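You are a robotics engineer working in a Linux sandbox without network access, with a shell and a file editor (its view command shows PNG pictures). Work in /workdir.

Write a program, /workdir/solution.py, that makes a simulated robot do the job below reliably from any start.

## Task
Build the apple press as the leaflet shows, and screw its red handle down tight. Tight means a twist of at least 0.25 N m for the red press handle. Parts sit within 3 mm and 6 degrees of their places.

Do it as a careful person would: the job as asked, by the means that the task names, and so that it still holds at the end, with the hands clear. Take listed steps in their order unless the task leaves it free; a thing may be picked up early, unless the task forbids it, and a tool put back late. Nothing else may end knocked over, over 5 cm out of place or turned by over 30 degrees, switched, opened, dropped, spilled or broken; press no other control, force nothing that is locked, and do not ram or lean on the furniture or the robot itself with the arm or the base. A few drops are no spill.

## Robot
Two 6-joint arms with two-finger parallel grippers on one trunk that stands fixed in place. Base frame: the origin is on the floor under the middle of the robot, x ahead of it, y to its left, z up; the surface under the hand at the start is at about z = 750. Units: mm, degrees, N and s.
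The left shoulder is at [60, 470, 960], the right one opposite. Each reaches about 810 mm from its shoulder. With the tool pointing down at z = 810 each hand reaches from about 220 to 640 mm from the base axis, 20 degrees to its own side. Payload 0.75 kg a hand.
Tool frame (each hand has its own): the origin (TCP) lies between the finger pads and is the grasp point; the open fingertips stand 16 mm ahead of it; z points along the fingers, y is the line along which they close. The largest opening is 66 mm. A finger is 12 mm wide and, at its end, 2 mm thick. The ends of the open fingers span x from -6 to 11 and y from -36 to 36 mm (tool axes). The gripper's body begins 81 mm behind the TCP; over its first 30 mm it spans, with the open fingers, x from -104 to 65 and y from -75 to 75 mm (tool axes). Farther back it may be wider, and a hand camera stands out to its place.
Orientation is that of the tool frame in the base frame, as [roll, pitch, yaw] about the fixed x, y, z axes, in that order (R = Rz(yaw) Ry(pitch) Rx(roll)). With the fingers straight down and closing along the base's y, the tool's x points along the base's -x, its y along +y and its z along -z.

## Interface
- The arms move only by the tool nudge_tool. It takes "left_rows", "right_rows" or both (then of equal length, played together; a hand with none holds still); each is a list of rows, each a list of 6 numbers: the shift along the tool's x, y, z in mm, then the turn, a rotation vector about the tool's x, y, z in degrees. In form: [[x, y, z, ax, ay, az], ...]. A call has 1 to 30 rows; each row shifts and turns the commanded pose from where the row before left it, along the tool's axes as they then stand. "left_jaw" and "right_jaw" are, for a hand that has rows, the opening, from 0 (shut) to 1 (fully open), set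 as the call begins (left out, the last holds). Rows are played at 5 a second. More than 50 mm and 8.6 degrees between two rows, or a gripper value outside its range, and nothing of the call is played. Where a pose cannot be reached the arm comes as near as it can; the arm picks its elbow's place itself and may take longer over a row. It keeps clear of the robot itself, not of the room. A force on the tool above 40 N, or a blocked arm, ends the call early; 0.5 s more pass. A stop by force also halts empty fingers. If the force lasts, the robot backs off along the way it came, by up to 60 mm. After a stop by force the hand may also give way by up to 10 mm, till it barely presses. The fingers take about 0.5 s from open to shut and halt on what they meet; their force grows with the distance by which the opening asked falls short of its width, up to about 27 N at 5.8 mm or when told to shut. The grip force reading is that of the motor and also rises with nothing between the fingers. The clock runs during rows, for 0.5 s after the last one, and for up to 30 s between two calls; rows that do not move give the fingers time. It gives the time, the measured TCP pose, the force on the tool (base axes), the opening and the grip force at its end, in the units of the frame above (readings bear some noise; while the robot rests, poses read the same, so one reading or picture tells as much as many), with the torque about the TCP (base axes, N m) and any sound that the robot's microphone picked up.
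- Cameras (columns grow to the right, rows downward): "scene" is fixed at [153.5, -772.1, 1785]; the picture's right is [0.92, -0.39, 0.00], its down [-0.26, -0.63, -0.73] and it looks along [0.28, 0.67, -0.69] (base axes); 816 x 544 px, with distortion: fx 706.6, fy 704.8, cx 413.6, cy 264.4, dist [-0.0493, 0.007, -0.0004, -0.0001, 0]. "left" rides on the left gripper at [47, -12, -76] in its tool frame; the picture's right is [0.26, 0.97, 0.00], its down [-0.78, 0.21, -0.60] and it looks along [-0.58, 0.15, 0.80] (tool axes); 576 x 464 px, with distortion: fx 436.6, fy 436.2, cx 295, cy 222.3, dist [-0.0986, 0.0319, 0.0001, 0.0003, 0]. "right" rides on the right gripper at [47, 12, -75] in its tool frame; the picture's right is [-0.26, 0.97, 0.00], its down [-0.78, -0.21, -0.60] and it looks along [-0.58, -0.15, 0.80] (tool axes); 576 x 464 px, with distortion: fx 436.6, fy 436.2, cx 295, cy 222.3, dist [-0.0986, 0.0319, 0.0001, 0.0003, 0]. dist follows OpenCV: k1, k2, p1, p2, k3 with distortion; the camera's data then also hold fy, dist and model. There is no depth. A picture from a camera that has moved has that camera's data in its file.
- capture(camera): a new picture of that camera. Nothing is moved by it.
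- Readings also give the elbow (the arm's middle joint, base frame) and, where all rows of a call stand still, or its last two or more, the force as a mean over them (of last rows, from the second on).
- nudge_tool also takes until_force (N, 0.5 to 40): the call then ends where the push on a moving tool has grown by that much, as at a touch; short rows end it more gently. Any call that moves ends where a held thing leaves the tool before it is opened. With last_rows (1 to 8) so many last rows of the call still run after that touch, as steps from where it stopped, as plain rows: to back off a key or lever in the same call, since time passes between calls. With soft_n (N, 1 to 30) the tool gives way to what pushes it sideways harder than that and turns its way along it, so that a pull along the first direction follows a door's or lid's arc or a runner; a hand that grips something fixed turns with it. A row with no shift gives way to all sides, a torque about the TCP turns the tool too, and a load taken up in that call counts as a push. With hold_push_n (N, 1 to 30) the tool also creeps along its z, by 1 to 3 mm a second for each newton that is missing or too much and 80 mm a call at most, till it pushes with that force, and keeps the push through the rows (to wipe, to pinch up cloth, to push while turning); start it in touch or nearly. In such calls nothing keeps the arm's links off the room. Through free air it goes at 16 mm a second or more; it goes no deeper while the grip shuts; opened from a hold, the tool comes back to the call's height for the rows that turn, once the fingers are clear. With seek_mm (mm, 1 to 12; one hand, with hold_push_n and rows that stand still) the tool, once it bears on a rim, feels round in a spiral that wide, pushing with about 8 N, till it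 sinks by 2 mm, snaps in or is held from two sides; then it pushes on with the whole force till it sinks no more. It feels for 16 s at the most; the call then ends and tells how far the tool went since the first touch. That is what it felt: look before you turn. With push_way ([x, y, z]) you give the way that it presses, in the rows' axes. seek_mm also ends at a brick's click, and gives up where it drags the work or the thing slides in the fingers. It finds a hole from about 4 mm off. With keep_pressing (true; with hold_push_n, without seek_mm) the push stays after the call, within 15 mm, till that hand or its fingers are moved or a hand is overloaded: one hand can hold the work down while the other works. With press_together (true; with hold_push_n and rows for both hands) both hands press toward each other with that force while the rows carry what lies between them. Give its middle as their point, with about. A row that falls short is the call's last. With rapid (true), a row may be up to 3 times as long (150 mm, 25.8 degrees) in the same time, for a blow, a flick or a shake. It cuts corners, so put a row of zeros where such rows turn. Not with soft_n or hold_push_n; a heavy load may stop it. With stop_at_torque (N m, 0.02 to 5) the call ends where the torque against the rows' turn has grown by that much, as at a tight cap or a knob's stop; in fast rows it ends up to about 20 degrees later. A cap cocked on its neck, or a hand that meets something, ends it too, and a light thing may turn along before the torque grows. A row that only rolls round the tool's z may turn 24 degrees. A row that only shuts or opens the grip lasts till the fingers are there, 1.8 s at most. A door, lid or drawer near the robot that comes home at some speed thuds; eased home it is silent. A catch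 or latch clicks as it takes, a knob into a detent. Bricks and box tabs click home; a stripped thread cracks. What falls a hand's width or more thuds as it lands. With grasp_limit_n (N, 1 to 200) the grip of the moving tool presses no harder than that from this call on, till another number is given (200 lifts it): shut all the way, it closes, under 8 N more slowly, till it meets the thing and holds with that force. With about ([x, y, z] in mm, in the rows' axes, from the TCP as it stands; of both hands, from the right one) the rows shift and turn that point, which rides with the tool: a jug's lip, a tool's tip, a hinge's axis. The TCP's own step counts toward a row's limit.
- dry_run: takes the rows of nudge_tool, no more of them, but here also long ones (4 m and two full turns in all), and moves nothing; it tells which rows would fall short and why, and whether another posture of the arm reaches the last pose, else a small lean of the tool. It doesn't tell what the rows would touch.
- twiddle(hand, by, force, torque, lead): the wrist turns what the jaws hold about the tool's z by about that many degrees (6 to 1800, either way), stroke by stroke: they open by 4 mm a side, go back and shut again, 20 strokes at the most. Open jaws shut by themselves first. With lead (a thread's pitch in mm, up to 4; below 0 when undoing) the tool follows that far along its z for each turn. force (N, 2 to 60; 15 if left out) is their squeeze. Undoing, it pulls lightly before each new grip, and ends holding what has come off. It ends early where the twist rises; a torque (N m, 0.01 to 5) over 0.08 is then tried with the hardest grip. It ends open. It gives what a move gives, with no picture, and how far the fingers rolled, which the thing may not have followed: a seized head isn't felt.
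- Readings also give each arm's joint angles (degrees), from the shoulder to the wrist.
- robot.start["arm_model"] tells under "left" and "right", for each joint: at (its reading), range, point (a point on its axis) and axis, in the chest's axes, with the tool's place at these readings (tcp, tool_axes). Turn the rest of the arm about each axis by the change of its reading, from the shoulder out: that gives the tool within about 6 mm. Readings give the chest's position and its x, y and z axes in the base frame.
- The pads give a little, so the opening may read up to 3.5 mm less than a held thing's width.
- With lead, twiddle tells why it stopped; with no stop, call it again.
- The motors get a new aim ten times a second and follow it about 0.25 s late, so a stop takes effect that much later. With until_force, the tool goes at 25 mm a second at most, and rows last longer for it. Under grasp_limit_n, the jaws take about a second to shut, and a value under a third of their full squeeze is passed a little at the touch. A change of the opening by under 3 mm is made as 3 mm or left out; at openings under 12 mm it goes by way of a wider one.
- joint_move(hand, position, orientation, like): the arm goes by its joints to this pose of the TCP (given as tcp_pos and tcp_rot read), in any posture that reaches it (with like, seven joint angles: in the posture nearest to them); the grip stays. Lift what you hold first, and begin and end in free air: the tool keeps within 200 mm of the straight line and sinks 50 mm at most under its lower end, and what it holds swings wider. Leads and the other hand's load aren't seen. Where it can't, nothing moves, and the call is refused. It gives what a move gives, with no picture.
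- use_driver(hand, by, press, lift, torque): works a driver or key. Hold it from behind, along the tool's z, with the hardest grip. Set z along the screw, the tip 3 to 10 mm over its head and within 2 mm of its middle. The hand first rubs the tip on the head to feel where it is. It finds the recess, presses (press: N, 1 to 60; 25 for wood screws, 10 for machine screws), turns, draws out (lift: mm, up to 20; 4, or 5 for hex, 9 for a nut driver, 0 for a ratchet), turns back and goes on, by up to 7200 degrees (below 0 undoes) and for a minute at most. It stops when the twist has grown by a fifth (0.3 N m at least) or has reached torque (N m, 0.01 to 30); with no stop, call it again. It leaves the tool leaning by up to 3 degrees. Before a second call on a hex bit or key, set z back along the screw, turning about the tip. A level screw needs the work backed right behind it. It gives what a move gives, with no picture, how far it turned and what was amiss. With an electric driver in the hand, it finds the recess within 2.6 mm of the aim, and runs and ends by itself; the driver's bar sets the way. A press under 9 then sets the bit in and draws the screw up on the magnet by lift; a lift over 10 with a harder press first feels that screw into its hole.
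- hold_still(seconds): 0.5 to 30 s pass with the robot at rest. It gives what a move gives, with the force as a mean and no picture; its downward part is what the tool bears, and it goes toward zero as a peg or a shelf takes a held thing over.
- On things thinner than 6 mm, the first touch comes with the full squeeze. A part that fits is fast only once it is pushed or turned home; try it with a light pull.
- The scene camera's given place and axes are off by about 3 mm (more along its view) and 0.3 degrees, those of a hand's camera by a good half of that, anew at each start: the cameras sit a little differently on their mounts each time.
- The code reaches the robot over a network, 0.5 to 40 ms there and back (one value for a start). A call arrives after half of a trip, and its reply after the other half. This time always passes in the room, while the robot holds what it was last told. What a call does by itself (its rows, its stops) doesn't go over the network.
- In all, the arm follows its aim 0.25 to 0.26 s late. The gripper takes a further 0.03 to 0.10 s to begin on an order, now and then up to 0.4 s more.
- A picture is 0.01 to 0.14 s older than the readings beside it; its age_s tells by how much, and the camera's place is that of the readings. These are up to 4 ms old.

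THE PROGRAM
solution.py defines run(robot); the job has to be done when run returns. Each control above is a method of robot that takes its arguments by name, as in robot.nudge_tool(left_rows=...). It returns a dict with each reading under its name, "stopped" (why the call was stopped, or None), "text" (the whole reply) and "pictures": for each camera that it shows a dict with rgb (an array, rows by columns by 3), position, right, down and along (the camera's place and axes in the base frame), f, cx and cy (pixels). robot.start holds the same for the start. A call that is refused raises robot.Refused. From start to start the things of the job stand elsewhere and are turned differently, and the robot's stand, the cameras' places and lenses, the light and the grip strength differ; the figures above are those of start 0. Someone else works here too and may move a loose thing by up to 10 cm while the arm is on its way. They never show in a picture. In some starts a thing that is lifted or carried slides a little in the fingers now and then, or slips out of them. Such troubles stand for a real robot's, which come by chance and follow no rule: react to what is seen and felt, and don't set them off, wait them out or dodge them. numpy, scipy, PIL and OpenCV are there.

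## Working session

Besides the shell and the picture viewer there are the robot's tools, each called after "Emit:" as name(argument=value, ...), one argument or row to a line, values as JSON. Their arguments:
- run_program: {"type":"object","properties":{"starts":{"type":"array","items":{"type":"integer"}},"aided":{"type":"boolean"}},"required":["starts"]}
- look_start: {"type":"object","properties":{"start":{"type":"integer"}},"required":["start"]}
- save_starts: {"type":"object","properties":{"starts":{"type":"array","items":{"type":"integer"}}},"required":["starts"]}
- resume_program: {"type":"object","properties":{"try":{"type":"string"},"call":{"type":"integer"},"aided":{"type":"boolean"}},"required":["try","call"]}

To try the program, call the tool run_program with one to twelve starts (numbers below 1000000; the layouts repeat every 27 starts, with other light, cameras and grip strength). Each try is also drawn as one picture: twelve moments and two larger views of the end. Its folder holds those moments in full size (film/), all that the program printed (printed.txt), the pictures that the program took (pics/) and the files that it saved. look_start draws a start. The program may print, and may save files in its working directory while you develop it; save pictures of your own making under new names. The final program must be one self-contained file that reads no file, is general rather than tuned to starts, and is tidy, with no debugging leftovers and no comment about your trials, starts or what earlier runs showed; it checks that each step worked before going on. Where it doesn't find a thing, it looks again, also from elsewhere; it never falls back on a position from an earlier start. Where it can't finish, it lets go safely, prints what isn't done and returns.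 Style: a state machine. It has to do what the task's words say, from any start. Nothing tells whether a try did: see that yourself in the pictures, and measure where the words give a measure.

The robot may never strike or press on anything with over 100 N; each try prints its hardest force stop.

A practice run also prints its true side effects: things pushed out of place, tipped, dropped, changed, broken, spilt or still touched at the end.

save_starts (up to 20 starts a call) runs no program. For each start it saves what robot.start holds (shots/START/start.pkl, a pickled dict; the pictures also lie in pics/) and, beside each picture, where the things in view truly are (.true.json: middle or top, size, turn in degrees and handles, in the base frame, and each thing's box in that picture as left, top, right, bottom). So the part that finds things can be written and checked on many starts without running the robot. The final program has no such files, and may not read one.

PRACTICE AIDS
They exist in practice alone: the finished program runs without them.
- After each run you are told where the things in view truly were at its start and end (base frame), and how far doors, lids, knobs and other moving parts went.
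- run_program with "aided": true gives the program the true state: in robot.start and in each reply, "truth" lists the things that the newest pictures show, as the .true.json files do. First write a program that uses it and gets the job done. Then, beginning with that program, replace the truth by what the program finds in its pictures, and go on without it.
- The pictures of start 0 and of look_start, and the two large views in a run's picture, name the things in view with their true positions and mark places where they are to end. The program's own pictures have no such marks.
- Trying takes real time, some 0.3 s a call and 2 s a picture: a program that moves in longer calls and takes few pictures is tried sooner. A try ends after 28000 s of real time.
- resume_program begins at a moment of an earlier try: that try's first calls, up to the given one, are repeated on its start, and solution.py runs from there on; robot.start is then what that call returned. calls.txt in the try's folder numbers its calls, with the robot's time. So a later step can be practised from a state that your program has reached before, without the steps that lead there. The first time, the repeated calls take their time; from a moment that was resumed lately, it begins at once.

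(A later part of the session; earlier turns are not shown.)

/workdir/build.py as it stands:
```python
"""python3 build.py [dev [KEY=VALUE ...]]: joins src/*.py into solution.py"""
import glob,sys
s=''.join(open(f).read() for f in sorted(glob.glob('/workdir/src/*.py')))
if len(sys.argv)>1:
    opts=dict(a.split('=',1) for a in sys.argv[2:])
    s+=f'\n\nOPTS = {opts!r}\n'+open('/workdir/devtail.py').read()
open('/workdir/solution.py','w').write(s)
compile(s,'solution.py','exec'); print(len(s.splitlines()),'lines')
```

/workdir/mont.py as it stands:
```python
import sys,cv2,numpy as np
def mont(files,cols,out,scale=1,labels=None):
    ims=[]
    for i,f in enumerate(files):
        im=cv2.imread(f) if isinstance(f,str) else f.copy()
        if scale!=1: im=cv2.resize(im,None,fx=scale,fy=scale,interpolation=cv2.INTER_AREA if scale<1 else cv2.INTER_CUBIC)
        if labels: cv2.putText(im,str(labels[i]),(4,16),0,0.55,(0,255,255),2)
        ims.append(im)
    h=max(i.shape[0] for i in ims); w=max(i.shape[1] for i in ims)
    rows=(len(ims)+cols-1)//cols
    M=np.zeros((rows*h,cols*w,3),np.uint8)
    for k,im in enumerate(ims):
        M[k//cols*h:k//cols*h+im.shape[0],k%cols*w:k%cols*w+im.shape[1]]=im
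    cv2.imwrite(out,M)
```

```bash
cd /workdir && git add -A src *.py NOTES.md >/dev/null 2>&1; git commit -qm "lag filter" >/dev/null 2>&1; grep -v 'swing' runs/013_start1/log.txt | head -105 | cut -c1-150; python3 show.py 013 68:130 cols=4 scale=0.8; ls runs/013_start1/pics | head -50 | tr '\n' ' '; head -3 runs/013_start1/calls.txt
```

```text
[67] == choose seated 1 t 120.2
[67] == inspect seated 1 t 120.2
[70]   jaws l 66.0 -> 65.8
[71]   found l floor n524 s0.69 [454.1 605.  762.8] yaw 3.0 tilt 0.1
[71] == plan seated 1 t 124.6
[71]   move left floor at [454. 605. 763.] w34.8 lean 46 merit 6.1 final True to [478. 233. 796.] [ 36.  44.  87. -38.  81. 140.] [-12.  32. 102. -61.
[71] == approach seated 1 t 124.6
[74]   see l stand n231 s0.68 u29 d503 OK off [ 0.6  3.2 -0.3 -0.9 -0.6  0.1] sd [1.3 1.4 1.2 0.3 0.2 0.3]
[74]   see l pan n276 s0.79 u7 d500 OK off [ 0.3  0.5  1.3 -0.3  0.2 -0.1] sd [0.5 1.3 0.6 0.4 0.3 0.4]
[74]   see l floor n348 s0.76 u2 d153 OK off [-1.4 -0.3  0.   0.1  0.   0. ] sd [1.  1.  0.5 0.3 0.2 0.3]
[74] == grasp seated 1 t 131.3
[75]   jaws l 54.8 -> 54.9
[76]   glide l miss [-0.3  0.9  0.3] [ 0.  -0.   0.1]  F [1 2 2] w54.9
[77]   glide l miss [-1.  -0.   0.1] [ 0.  -0.1  0.1]  F [1 1 2] w54.9
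[78]   jaws l 0.0 -> 35.3
[79]   glide l miss [ 1.5 -2.1  1.3] [-0.5  0.3  0.4]  F [ 0  0 -5] w35.3
[79] == carry seated 1 t 139.2
[83] == align seated 1 t 145.3
[84]   see r stand n181 s0.82 u5 d353 OK off [ 0.9  0.4  0.2  0.4 -0.4  0. ] sd [0.9 0.8 0.9 0.3 0.3 0.2]
[84]   see r pan n314 s0.81 u3 d326 OK off [-0.1 -0.1 -0.6  0.1 -0.1 -0.4] sd [0.5 0.6 0.7 0.3 0.3 0.3]
[84]   see r floor n432 s0.82 u2 d203 OK off [-0.6  0.9 -0.5 -0.4 -0.1 -0.1] sd [1.  2.3 1.7 2.5 1.  1. ]
[84] == lower seated 1 t 145.3
[85]   glide l miss [1.  2.4 0.3] [-0.  -0.   0.4]  F [ 1 -1  0] w35.3
[86]   glide l miss [ 0.8  0.5 -0.3] [0.  0.1 0.3]  F [-3  1 -2] w35.3
[87]   glide l miss [ 0.4  0.6 -0.2] [0.  0.  0.3]  F [ 1  0 -1] w35.3
[88]   glide l miss [-0.6  0.6 -1.5] [0.1 0.4 0.1]  F [-1  0 -1] w35.3
[89]   glide l miss [1.1 0.1 0.8] [ 0.2 -0.3 -0.3]  F [1 1 0] w35.3
[90]   glide l miss [-0.5 -0.9  0.2] [ 0.1 -0.4 -0.3]  F [0 0 0] w35.3
[91]   glide l miss [-1.5 -0.6 -1.1] [-0.1  0.3 -0.1]  F [-4  1 -1] w35.3
[92]   see r stand n178 s0.78 u5 d353 OK off [ 0.7  0.4  0.3  0.3 -0.4  0. ] sd [0.6 0.6 0.6 0.2 0.2 0.2]
[92]   see r pan n240 s0.83 u1 d326 OK off [-0.3  0.  -0.1  0.1  0.  -0.1] sd [0.4 0.4 0.6 0.3 0.3 0.2]
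[92]   see r floor n464 s0.85 u5 d292 OK off [-0.4 -0.7 -0.3 -0.   0.1 -0. ] sd [0.6 0.5 0.7 0.3 0.4 0.3]
[93]   glide l miss [0.6 0.9 0.4] [-0.1 -0.1 -0.1]  F [0 1 0] w35.3
[94]   glide l miss [ 0.2  0.6 -0.9] [-0.1 -0.   0.2]  F [ 0  0 -1] w35.3
[95]   glide l miss [-0.1 -0.7  1.4] [-0.2  0.1  0.1]  F [1 0 0] w35.3
[96]   glide l miss [-0.5  0.  -0.4] [0.3 0.2 0.1] push3 F [ 1 -1  6] w35.3
[96]   height -0.4
[96] == release seated 1 t 160.1
[97]   glide l miss [-0.1 -0.1  0.2] [0. 0. 0.]  F [ 2  0 -3] w35.3
[98]   jaws l 39.8 -> 39.2
[99]   glide l miss [-0.2  0.9  0.4] [ 0.7 -0.4 -0.6]  F [ 5  0 -2] w39.2
[99] == check seated 1 t 164.2
[100]   see r stand n195 s0.78 u4 d352 OK off [ 0.6  0.4  0.1  0.3 -0.4  0.1] sd [0.5 0.5 0.6 0.2 0.2 0.2]
[100]   see r pan n340 s0.79 u2 d326 OK off [-0.1  0.1 -0.4  0.2 -0.2 -0.1] sd [0.4 0.4 0.6 0.3 0.3 0.2]
[100]   see r floor n482 s0.79 u1 d323 OK off [-0.8 -0.2 -0.5 -0.2  0.1  0.1] sd [1.1 1.1 1.1 0.6 0.6 2. ]
[100] == choose seated 2 t 164.2
[100] == plan seated 2 t 164.2
[100]   move left stave at [364.  80. 763.] w8 lean 0 merit 8.7 final True to [522. 208. 799.] [ -52.   35.   80.   -0.   65. -142.] [-29.  40.  64.  
[100] == approach seated 2 t 164.2
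[101]   jaws l 66.0 -> 66.1
[107]   see l pan n142 s0.87 u4 d284 OK off [-0.6 -0.2  0.2  0.3  0.   0.3] sd [0.7 0.7 0.8 0.3 0.3 0.2]
[107]   see l floor n129 s0.78 u2 d282 OK off [-0.3  0.1  0.4  0.1  0.1 -0.1] sd [0.4 0.6 0.8 0.4 0.4 0.3]
[107]   see l stave n84 s0.90 u1 d212 OK off [-0.7 -0.2 -0.1 -0.1 -0.   0.1] sd [0.7 0.8 0.7 1.  0.8 1.2]
[107] == grasp seated 2 t 176.4
[108]   jaws l 40.0 -> 40.0
[109]   glide l miss [-0.9 -0.6 -0.1] [-0.2 -0.2  0.1]  F [0 0 3] w40.0
[110]   glide l miss [-0.7 -0.5 -2.6] [0.2 0.1 0.3]  F [-1  2  0] w40.0
[111]   jaws l 0.0 -> 7.0
[112]   glide l miss [-0.5 -0.6  0.3] [0.2 0.  0.3]  F [ 0 -1 -3] w7.0
[112] == carry seated 2 t 183.7
[115] == align seated 2 t 190.4
[116]   see r stand n138 s0.76 u2 d312 OK off [-0.9 -0.7 -0.8 -0.3  0.1 -0.1] sd [1.1 1.  0.9 0.3 0.3 0.3]
[116]   see r pan n276 s0.82 u2 d292 OK off [-0.3 -0.1 -0.2  0.4 -0.  -0.1] sd [0.5 0.5 0.4 0.3 0.2 0.3]
[116]   see r floor n495 s0.78 u0 d290 OK off [ 0.1  0.   0.1  0.1 -0.1 -0.2] sd [0.5 0.5 0.5 0.3 0.3 0.3]
[116]   see r stave n86 s0.74 u6 d245 OK off [-0.2  1.7  2.  -0.1 -0.6 -0.4] sd [1.6 4.  1.7 2.5 1.  1.1]
[116] == lower seated 2 t 190.4
[117]   glide l miss [-0.8  0.3 -1.4] [ 0.1  0.1 -0.3]  F [1 0 1] w7.0
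[118]   glide l miss [-0.   0.4  0.5] [ 0.3  0.1 -0. ]  F [ 2 -2  1] w7.0
[119]   glide l miss [ 0.   0.5 -0. ] [-0.  -0.1  0.1]  F [1 0 2] w7.0
[120]   see r stand n135 s0.74 u4 d312 OK off [-0.5 -0.6 -0.3 -0.2  0.1 -0.1] sd [0.6 0.6 0.4 0.2 0.2 0.3]
[120]   see r pan n268 s0.82 u2 d291 OK off [ 0.   0.1 -0.3  0.3 -0.1 -0.1] sd [0.4 0.5 0.4 0.2 0.2 0.3]
[120]   see r floor n479 s0.78 u1 d289 OK off [-0.1 -0.2  0.   0.  -0.  -0.1] sd [0.5 0.5 0.4 0.3 0.3 0.3]
[120]   see r stave n83 s0.82 u2 d280 OK off [-0.3 -2.2  0.8 -0.8  0.2 -0.3] sd [0.7 1.6 0.7 1.  0.4 0.5]
[121]   glide l miss [1.5 1.2 0.1] [-0.2 -0.   0.3]  F [ 1 -1  2] w7.0
[122]   glide l miss [ 0.4  1.  -2.3] [-0.1  0.1  0.4]  F [ 2 -2  1] w7.0
[123]   glide l miss [0.9 1.1 3.9] [-0.  -0.4 -0.4]  F [ 1  0 -3] w7.0
[124]   glide l miss [0.9 0.  1.3] [-0.1 -0.2  0.1]  F [-5  3 -1] w7.0
[125]   glide l miss [-0.7 -0.5 -2.2] [-0.1 -0.   0.1] push3 F [-3  1  6] w7.0
[125]   height -2.2
[125] == release seated 2 t 201.2
[126]   glide l miss [ 0.1 -0.   0.2] [-0.  -0.   0.1]  F [-2  1  1] w7.0
[127]   jaws l 13.0 -> 12.9
[128]   glide l miss [-0.1 -1.  -1.9] [0.1 0.2 0.1]  F [ 1  0 -2] w12.9
[128] == check seated 2 t 205.6
[129]   see r stand n134 s0.75 u1 d311 OK off [-0.2 -0.2 -0.1 -0.1  0.1 -0. ] sd [0.5 0.6 0.4 0.2 0.2 0.3]
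[129]   see r pan n270 s0.85 u1 d291 OK off [-0.1 -0.1 -0.2  0.2 -0.1 -0. ] sd [0.4 0.5 0.3 0.2 0.2 0.3]
[129]   see r floor n469 s0.79 u1 d288 OK off [ 0.  -0.  -0.   0.1 -0.1 -0.2] sd [0.4 0.5 0.4 0.2 0.2 0.3]
[129]   see r stave n107 s0.78 u4 d296 OK off [ 0.  -0.3 -0.7  1.  -0.4  0.2] sd [0.5 0.7 0.5 1.  0.8 1.2]
[129] == choose seated 3 t 205.6
[129] == plan seated 3 t 205.6
[129]   move left stave at [309.  79. 763.] w8 lean 0 merit 8.9 final True to [529. 233. 799.] [-58.  30.  89.  -0.  61.  32.] [-27.  39.  65.  -0.  7
[129] == approach seated 3 t 205.6
[130]   jaws l 66.0 -> 66.1
[134]   see l rack n223 s0.80 u2 d260 OK off [-0.7  0.2 -0.5  0.3  0.   0.1] sd [0.7 0.8 0.7 0.3 0.3 0.2]
[134]   see l stave n88 s0.87 u1 d208 OK off [-0.2  0.2  0.3  0.2 -0.3  0.6] sd [0.5 0.6 0.6 1.  0.8 1.2]
[134] == grasp seated 3 t 214.2
[135]   jaws l 40.0 -> 40.0
[136]   glide l miss [ 0.7  0.  -0.8] [0.1 0.2 0.1]  F [ 0 -1  1] w40.0
[137]   glide l miss [ 0.1  0.4 -0.4] [0.1 0.2 0.2]  F [1 0 1] w40.0
[138]   jaws l 0.0 -> 7.0
[139]   glide l miss [ 0.2 -0.  -0.3] [-0.2 -0.3 -0.3]  F [ 0 -1 -2] w7.0
[139] == carry seated 3 t 221.9
[142] == align seated 3 t 228.8
[143]   see r stand n124 s0.74 u1 d292 OK off [-0.4 -0.1 -0.5 -0.1  0.2  0. ] sd [0.8 0.7 0.7 0.2 0.2 0.3]
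[143]   see r pan n220 s0.84 u1 d272 OK off [-0.2 -0.1 -0.2  0.2 -0.1 -0. ] sd [0.5 0.4 0.3 0.2 0.2 0.3]
085_right.json 085_right.png 090_left.json 090_left.png 094_left.json 094_left.png 105_right.json 105_right.png 115_right.json 115_right.png 124_right.json 124_right.png 132_left.json 132_left.png 142_right.json 142_right.png 146_right.json 146_right.png 156_right.json 156_right.png 162_left.json 162_left.png 172_right.json 172_right.png 179_right.json 179_right.png 185_right.json 185_right.png 191_left.json 191_left.png 201_right.json 201_right.png 206_right.json 206_right.png 213_right.json 213_right.png 1 2.2 s joint_move
2 5.0 s joint_move
3 5.0 s capture
```

```bash
cd /workdir; git status --short | head; wc -l src/*.py devtail.py build.py show.py
```

```text
  194 src/a_geom.py
  119 src/b_parts.py
  227 src/c_vision.py
  113 src/d_kinematics.py
   73 src/e_belief.py
  200 src/f_arm.py
  278 src/g_bench.py
   93 src/h_find.py
  149 src/i_plan.py
  212 src/j_job.py
    5 src/z_run.py
  121 devtail.py
    8 build.py
   20 show.py
 1812 total
```

```bash
cd /workdir; cat src/a_geom.py src/b_parts.py
```

```text
"""Builds the apple press: pan, slotted floor, twelve staves, hoop, piston, washer, handle."""
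import itertools

import cv2
import numpy as np
from numpy.linalg import inv, norm
from scipy.sparse.csgraph import dijkstra
from scipy.spatial import ConvexHull
from scipy.spatial.transform import Rotation

# ---------------------------------------------------------------- poses (4 x 4, mm and degrees)

UP = np.array([0.0, 0.0, 1.0])
RAD = np.pi / 180


def pose(p=(0, 0, 0), R=None):
    T = np.eye(4)
    T[:3, 3] = p
    if R is not None:
        T[:3, :3] = R
    return T


def shift(x=0.0, y=0.0, z=0.0):
    return pose((x, y, z))


def turn(axis, degrees):
    c, s = np.cos(degrees * RAD), np.sin(degrees * RAD)
    i, j = {'x': (1, 2), 'y': (2, 0), 'z': (0, 1)}[axis]
    T = np.tile(np.eye(4), np.shape(degrees) + (1, 1))
    T[..., i, i] = T[..., j, j] = c
    T[..., i, j], T[..., j, i] = -s, s
    return T


def apply(T, points):
    if T.ndim == 2:
        return np.asarray(points) @ T[:3, :3].T + T[:3, 3]
    return points @ np.swapaxes(T[..., :3, :3], -1, -2) + T[..., None, :3, 3]


def unit(v):
    return v / np.maximum(norm(v, axis=-1, keepdims=True), 1e-9)


def skew(v):
    return np.array([[0, -v[2], v[1]], [v[2], 0, -v[0]], [-v[1], v[0], 0]])


def small(d):
    """The pose of a twist: three shifts in mm and a rotation vector in degrees."""
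    return pose(d[:3], cv2.Rodrigues(np.array(d[3:], float) * RAD)[0])


def twist(T):
    return np.r_[T[:3, 3], Rotation.from_matrix(T[:3, :3]).as_rotvec(degrees=True)]


def adjoint(T):
    """Carries a small twist from the frame T into T's parent frame."""
    A = np.zeros((6, 6))
    A[:3, :3] = A[3:, 3:] = T[:3, :3]
    A[:3, 3:] = skew(T[:3, 3]) @ T[:3, :3] * RAD
    return A


def blend(A, B, s):
    return A @ small(s * twist(inv(A) @ B))


def wrap(degrees, period=360.0):
    return (degrees + period / 2) % period - period / 2


def yaw_of(T):
    return np.arctan2(T[1, 0] - T[0, 1], T[0, 0] + T[1, 1]) / RAD


def tilt_of(T):
    return np.arccos(np.clip(T[2, 2], -1, 1)) / RAD


# ---------------------------------------------------------------- shapes

def circle(r, z, n=24):
    a = np.arange(n) * 2 * np.pi / n
    return np.c_[r * np.cos(a), r * np.sin(a), np.full(n, float(z))]


def rectangle(w, h, z, corner=0.0):
    if not corner:
        return np.array([[w, h, 0], [-w, h, 0], [-w, -h, 0], [w, -h, 0]]) / 2 + [0, 0, z]
    arc = circle(corner, 0, 16)
    middles = rectangle(w - 2 * corner, h - 2 * corner, z)
    return np.vstack([m + arc[np.arange(4 * k, 4 * k + 5) % 16] for k, m in enumerate(middles)])


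def box(x0, x1, y0, y1, z0, z1):
    return np.array(list(itertools.product((x0, x1), (y0, y1), (z0, z1))), float)


class Shape:
    """A body as convex solids (they hide and obstruct) and the edges that a camera sees."""

    def __init__(self, step=4.0):
        self.step = step
        self.planes, self.first, self.limbs, self.solids = np.zeros((0, 4)), [], [], []
        self.points, self.tangents, self.corners = (np.zeros((0, 3)) for _ in range(3))

    def solid(self, *corners):
        corners = np.vstack(corners)
        hull = ConvexHull(corners)
        self.first.append(len(self.planes))
        self.planes = np.vstack([self.planes, np.unique(hull.equations.round(4), axis=0)])
        self.solids.append(corners[hull.vertices])
        self.corners = np.vstack(self.solids)
        self.middle = (self.corners.min(axis=0) + self.corners.max(axis=0)) / 2
        self.radius = norm(self.corners - self.middle, axis=1).max()
        return self

    def edge(self, points, tangents):
        self.points = np.vstack([self.points, points])
        self.tangents = np.vstack([self.tangents, unit(np.broadcast_to(tangents, points.shape))])
        return self

    def line(self, a, b):
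        a, b = np.asarray(a, float), np.asarray(b, float)
        n = max(1, round(norm(b - a) / self.step))
        return self.edge(a + (np.arange(n)[:, None] + 0.5) / n * (b - a), b - a)

    def loop(self, corners):
        for a, b in zip(corners, np.roll(corners, -1, axis=0)):
            self.line(a, b)
        return self

    def rim(self, r, z):
        points = circle(r, z, max(16, round(2 * np.pi * r / self.step)))
        return self.edge(points, np.cross(UP, points))

    def sides(self, low, high):
        for a, b in zip(low, high):
            self.line(a, b)
        return self

    def rod(self, r0, z0, r1, z1, T=np.eye(4)):
        """A round side whose ends are no edges."""
        self.limbs.append((r0, z0, r1, z1, T))
        return self.solid(apply(T, circle(r0, z0)), apply(T, circle(r1, z1)))

    def drum(self, r, z0, z1, top=None):
        top = r if top is None else top
        return self.rim(r, z0).rim(top, z1).rod(r, z0, top, z1)

    def ring(self, r, bore, z0, z1):
        self.rim(r, z0).rim(r, z1).rim(bore, z0).rim(bore, z1).limbs.append((r, z0, r, z1, np.eye(4)))
        rings = [circle(r, z0), circle(r, z1), circle(bore * 1.009, z0), circle(bore * 1.009, z1)]
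        for k in range(24):
            self.solid(*[ring[[k - 1, k]] for ring in rings])
        return self

    def outline(self, eye):
        """Points and tangents of all edges, with the limbs of round sides as seen from eye."""
        points, tangents = [self.points], [self.tangents]
        for r0, z0, r1, z1, T in self.limbs:
            x, y, z = (eye - T[:3, 3]) @ T[:3, :3]
            r = r0 + (r1 - r0) * (z - z0) / (z1 - z0)
            if abs(r) >= np.hypot(x, y):
                continue
            n = max(1, round((z1 - z0) / self.step))
            for a in np.arctan2(y, x) + np.array([1, -1]) * np.arccos(r / np.hypot(x, y)):
                low, high = apply(T, [[r0 * np.cos(a), r0 * np.sin(a), z0], [r1 * np.cos(a), r1 * np.sin(a), z1]])
                points.append(low + (np.arange(n)[:, None] + 0.5) / n * (high - low))
                tangents.append(np.tile(unit(high - low), (n, 1)))
        return np.vstack(points), np.vstack(tangents)

    def distance(self, points):
        heights = points @ self.planes[:, :3].T + self.planes[:, 3]
        return np.maximum.reduceat(heights, self.first, axis=1).min(axis=1)

    def hides(self, eye, points, grow):
        """Which points lie behind the solids, each grown by grow mm, as seen from eye."""
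        way = points - eye
        nearest = np.clip(way @ (self.middle - eye) / (way ** 2).sum(axis=1), 0, 1)
        hidden = norm(eye + nearest[:, None] * way - self.middle, axis=1) < self.radius + 2 * abs(grow)
        if hidden.any():
            rate = way[hidden] @ self.planes[:, :3].T
            rate[np.abs(rate) < 1e-9] = 1e-9
            at = (grow - self.planes[:, :3] @ eye - self.planes[:, 3]) / rate
            enter = np.maximum.reduceat(np.where(rate < 0, at, 0.0), self.first, axis=1)
            leave = np.minimum.reduceat(np.where(rate > 0, at, 1.0), self.first, axis=1)
            hidden[hidden] = (np.maximum(enter, 0) < np.minimum(leave, 1)).any(axis=1)
        return hidden


# ---------------------------------------------------------------- the kit (z = 0 under each part)

TABLE, MAT = 750.0, 12.0
SPINDLE, COLLAR = 168.0, 60.0
SLOTS = [turn('z', 30 * k) @ shift(52.0) for k in range(12)]
HOLES = [shift(55 * i - 27.5, 45 * j - 112.5) for j in range(6) for i in range(2)]
RACK = 18.0
SEATS = {'pan': 30.0, 'floor': 33.0, 'stave': 35.0, 'hoop': 114.0, 'piston': 63.0, 'washer': 145.0,
         'handle': 155.0}


def mat_shape():
    low, high = rectangle(340, 846, -MAT), rectangle(340, 846, 0)
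    return Shape(12).solid(low, high).loop(high)


def stand_shape():
    foot, side, top = rectangle(163, 163, 0, 26.1), rectangle(163, 163, 2.4, 26.1), rectangle(155, 155, 9.3, 22.1)
    low, high = rectangle(18.2, 18.2, 27.7), rectangle(18.2, 18.2, 54.8)
    shape = Shape().solid(foot, side, top).loop(side).loop(top).drum(66.2, 9.3, 27.7, 58.3)
    shape.solid(low, high, rectangle(11, 11, COLLAR)).loop(low).loop(high).sides(low, high)
    return shape.rod(5.85, COLLAR, 5.85, SPINDLE - 2.2).rod(5.85, SPINDLE - 2.2, 3.96, SPINDLE).rim(3.96, SPINDLE)


def rack_shape():
    top = rectangle(84.2, 269.2, RACK, 12.2)
    shape = Shape().solid(rectangle(84.2, 269.2, 0, 12.2), top).loop(top)
    for hole in HOLES:
        shape.loop(apply(hole, rectangle(11.5, 23.6, RACK)))
    return shape


def stave_shape(shape=None, T=np.eye(4)):
    foot, low, high, top = (apply(T, rectangle(*r)) for r in ((4.6, 16.6, 0), (8, 20, 2.2), (8, 20, 87.8), (4.6, 16.6, 90)))
    return (shape or Shape(3)).solid(foot, low, high, top).loop(foot).loop(low).loop(high).loop(top).sides(low, high)


def full_rack_shape():
    shape = rack_shape()
    for hole in HOLES:
        stave_shape(shape, hole)
    return shape


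def pan_shape():
    shape = Shape().ring(80, 76.3, 3.6, 20).solid(circle(80, 0), circle(80, 3.6)).loop(rectangle(18.6, 18.6, 3.6))
    lower = np.abs(np.hypot(*shape.points[:, :2].T) - 80) < 0.1
    shape.points[lower & (shape.points[:, 2] < 4), 2] = 0
    for y in (-11.2, -9.7, 9.7, 11.2):
        shape.line((80, y, 19), (107.5, y, 19))
    return shape.solid(box(79, 107.5, -11.2, 11.2, 4, 19))


def floor_shape():
    shape = Shape(3).drum(65.7, 0, 16).drum(17.4, 16, 30).loop(rectangle(18.6, 18.6, 30))
    for slot in SLOTS:
        shape.loop(apply(slot, rectangle(10.65, 22.7, 16)))
    return shape


def handle_shape():
    shape = Shape(2.5).rim(14.4, 0).rod(14.4, 0, 14.4, 27).rim(14.2, 27.6).solid(circle(14.2, 27), circle(5, 30))
    for way in (90, -90):
        T = shift(z=23.3) @ turn('y', way)
        shape.rod(5.2, 13, 5.2, 45, T).rod(5.2, 45, 3.9, 48.4, T).rod(3.9, 48.4, 1.0, 50, T)
    return shape


def grips(width, lowest, leans, radius=0.0, across=0.0, merit=0.0):
    """Ways to hold a part from above: (tool pose in the part's frame, width, merit).

    The fingers close along the part's x axis, turned by across, and reach down to lowest.
    """
    found = []
    for lean, roll in itertools.product(leans, (0, 180)):
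        T = turn('z', across + 90) @ turn('y', 180 + lean) @ turn('z', roll) @ shift(-2.5, 0, -8)
        tips = apply(T, [[-6, 0, 16], [11, 0, 16]])
        found.append((shift(radius, 0, lowest - tips[:, 2].min()) @ T, width, merit - 0.03 * abs(lean)))
    return found


class Kind:
    """A kind of part: its shape, its colour at some points inside it, and how it can be held."""

    def __init__(self, shape, colour, core, period, kg=0.0, holds=(), sides=15):
        self.shape, self.colour, self.core = shape, colour, np.array(core, float)
        self.period, self.kg, self.holds, self.sides = period, kg, holds, sides


# Colours are ranges of log(red / green) and log(green / blue).
MAT_HUE = np.array([-0.155, -0.12])
GREY, BLUE, GREEN = (-0.1, 0.09, -0.09, 0.1), (-0.7, -0.08, -0.6, -0.06), (-1.2, -0.1, 0.05, 1.0)
WOOD, BRASS, RED = (0.09, 0.6, 0.12, 0.9), (0.0, 0.55, 0.42, 3.0), (0.5, 3.0, -0.4, 0.45)
LEANS = (0, 12, 22, 32, 42, 52, -12, -22, -32, -42, -52)
ROUND = 0

KINDS = {
    'mat': Kind(mat_shape(), BLUE, [(x, y, 0) for x in (-155, 0, 155) for y in np.linspace(-408, 408, 9)], 180),
    'stand': Kind(stand_shape(), GREEN, np.vstack([circle(40, 27, 8), rectangle(120, 120, 9)]), 90),
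    'rack': Kind(rack_shape(), BLUE, [], 180),
    'full rack': Kind(full_rack_shape(), WOOD, [apply(T, (0, 0, z)) for T in HOLES for z in (45, 75)], 180),
    'pan': Kind(pan_shape(), GREY, np.vstack([circle(30, 4, 6), circle(60, 4, 10)]), 360, 0.15,
                grips(3.7, 6, LEANS, radius=78.2)),
    'floor': Kind(floor_shape(), GREY, np.vstack([circle(30, 16, 6), circle(60, 12, 10)]), 90, 0.15,
                  grips(34.8, 17.5, (46, 52, 58, -46, -52, -58))),
    'stave': Kind(stave_shape(), WOOD, [(0, y, z) for y in (-5, 5) for z in (25, 45, 65, 82)], 180, 0.01,
                  grips(8, 68, LEANS) + grips(20, 77, LEANS, across=90, merit=-1.5), 180),
    'hoop': Kind(Shape().ring(61.8, 43.2, 0, 19.3), GREY, circle(52.5, 19, 16), ROUND, 0.15,
                 grips(18.6, 2.5, LEANS, radius=52.5)),
    'piston': Kind(Shape(3).drum(42, 0, 9).drum(12.85, 9, 82).rim(6.35, 82), GREEN,
                   np.vstack([circle(30, 8, 8), [(0, 0, z) for z in (30, 50, 70)]]), ROUND, 0.1,
                   grips(25.7, 60, LEANS + (62, -62))),
    'washer': Kind(Shape(2).drum(16, 0, 10).rim(7.4, 10), BRASS, circle(11.5, 8, 8), ROUND, 0.04,
                   grips(32, 1.5, LEANS)),
    'handle': Kind(handle_shape(), RED, [(x, 0, 23) for x in (-42, -30, -18, 0, 18, 30, 42)] + [(0, 0, 10)], 180, 0.04,
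                   grips(28.8, 6, LEANS, across=90), 180),
}
```

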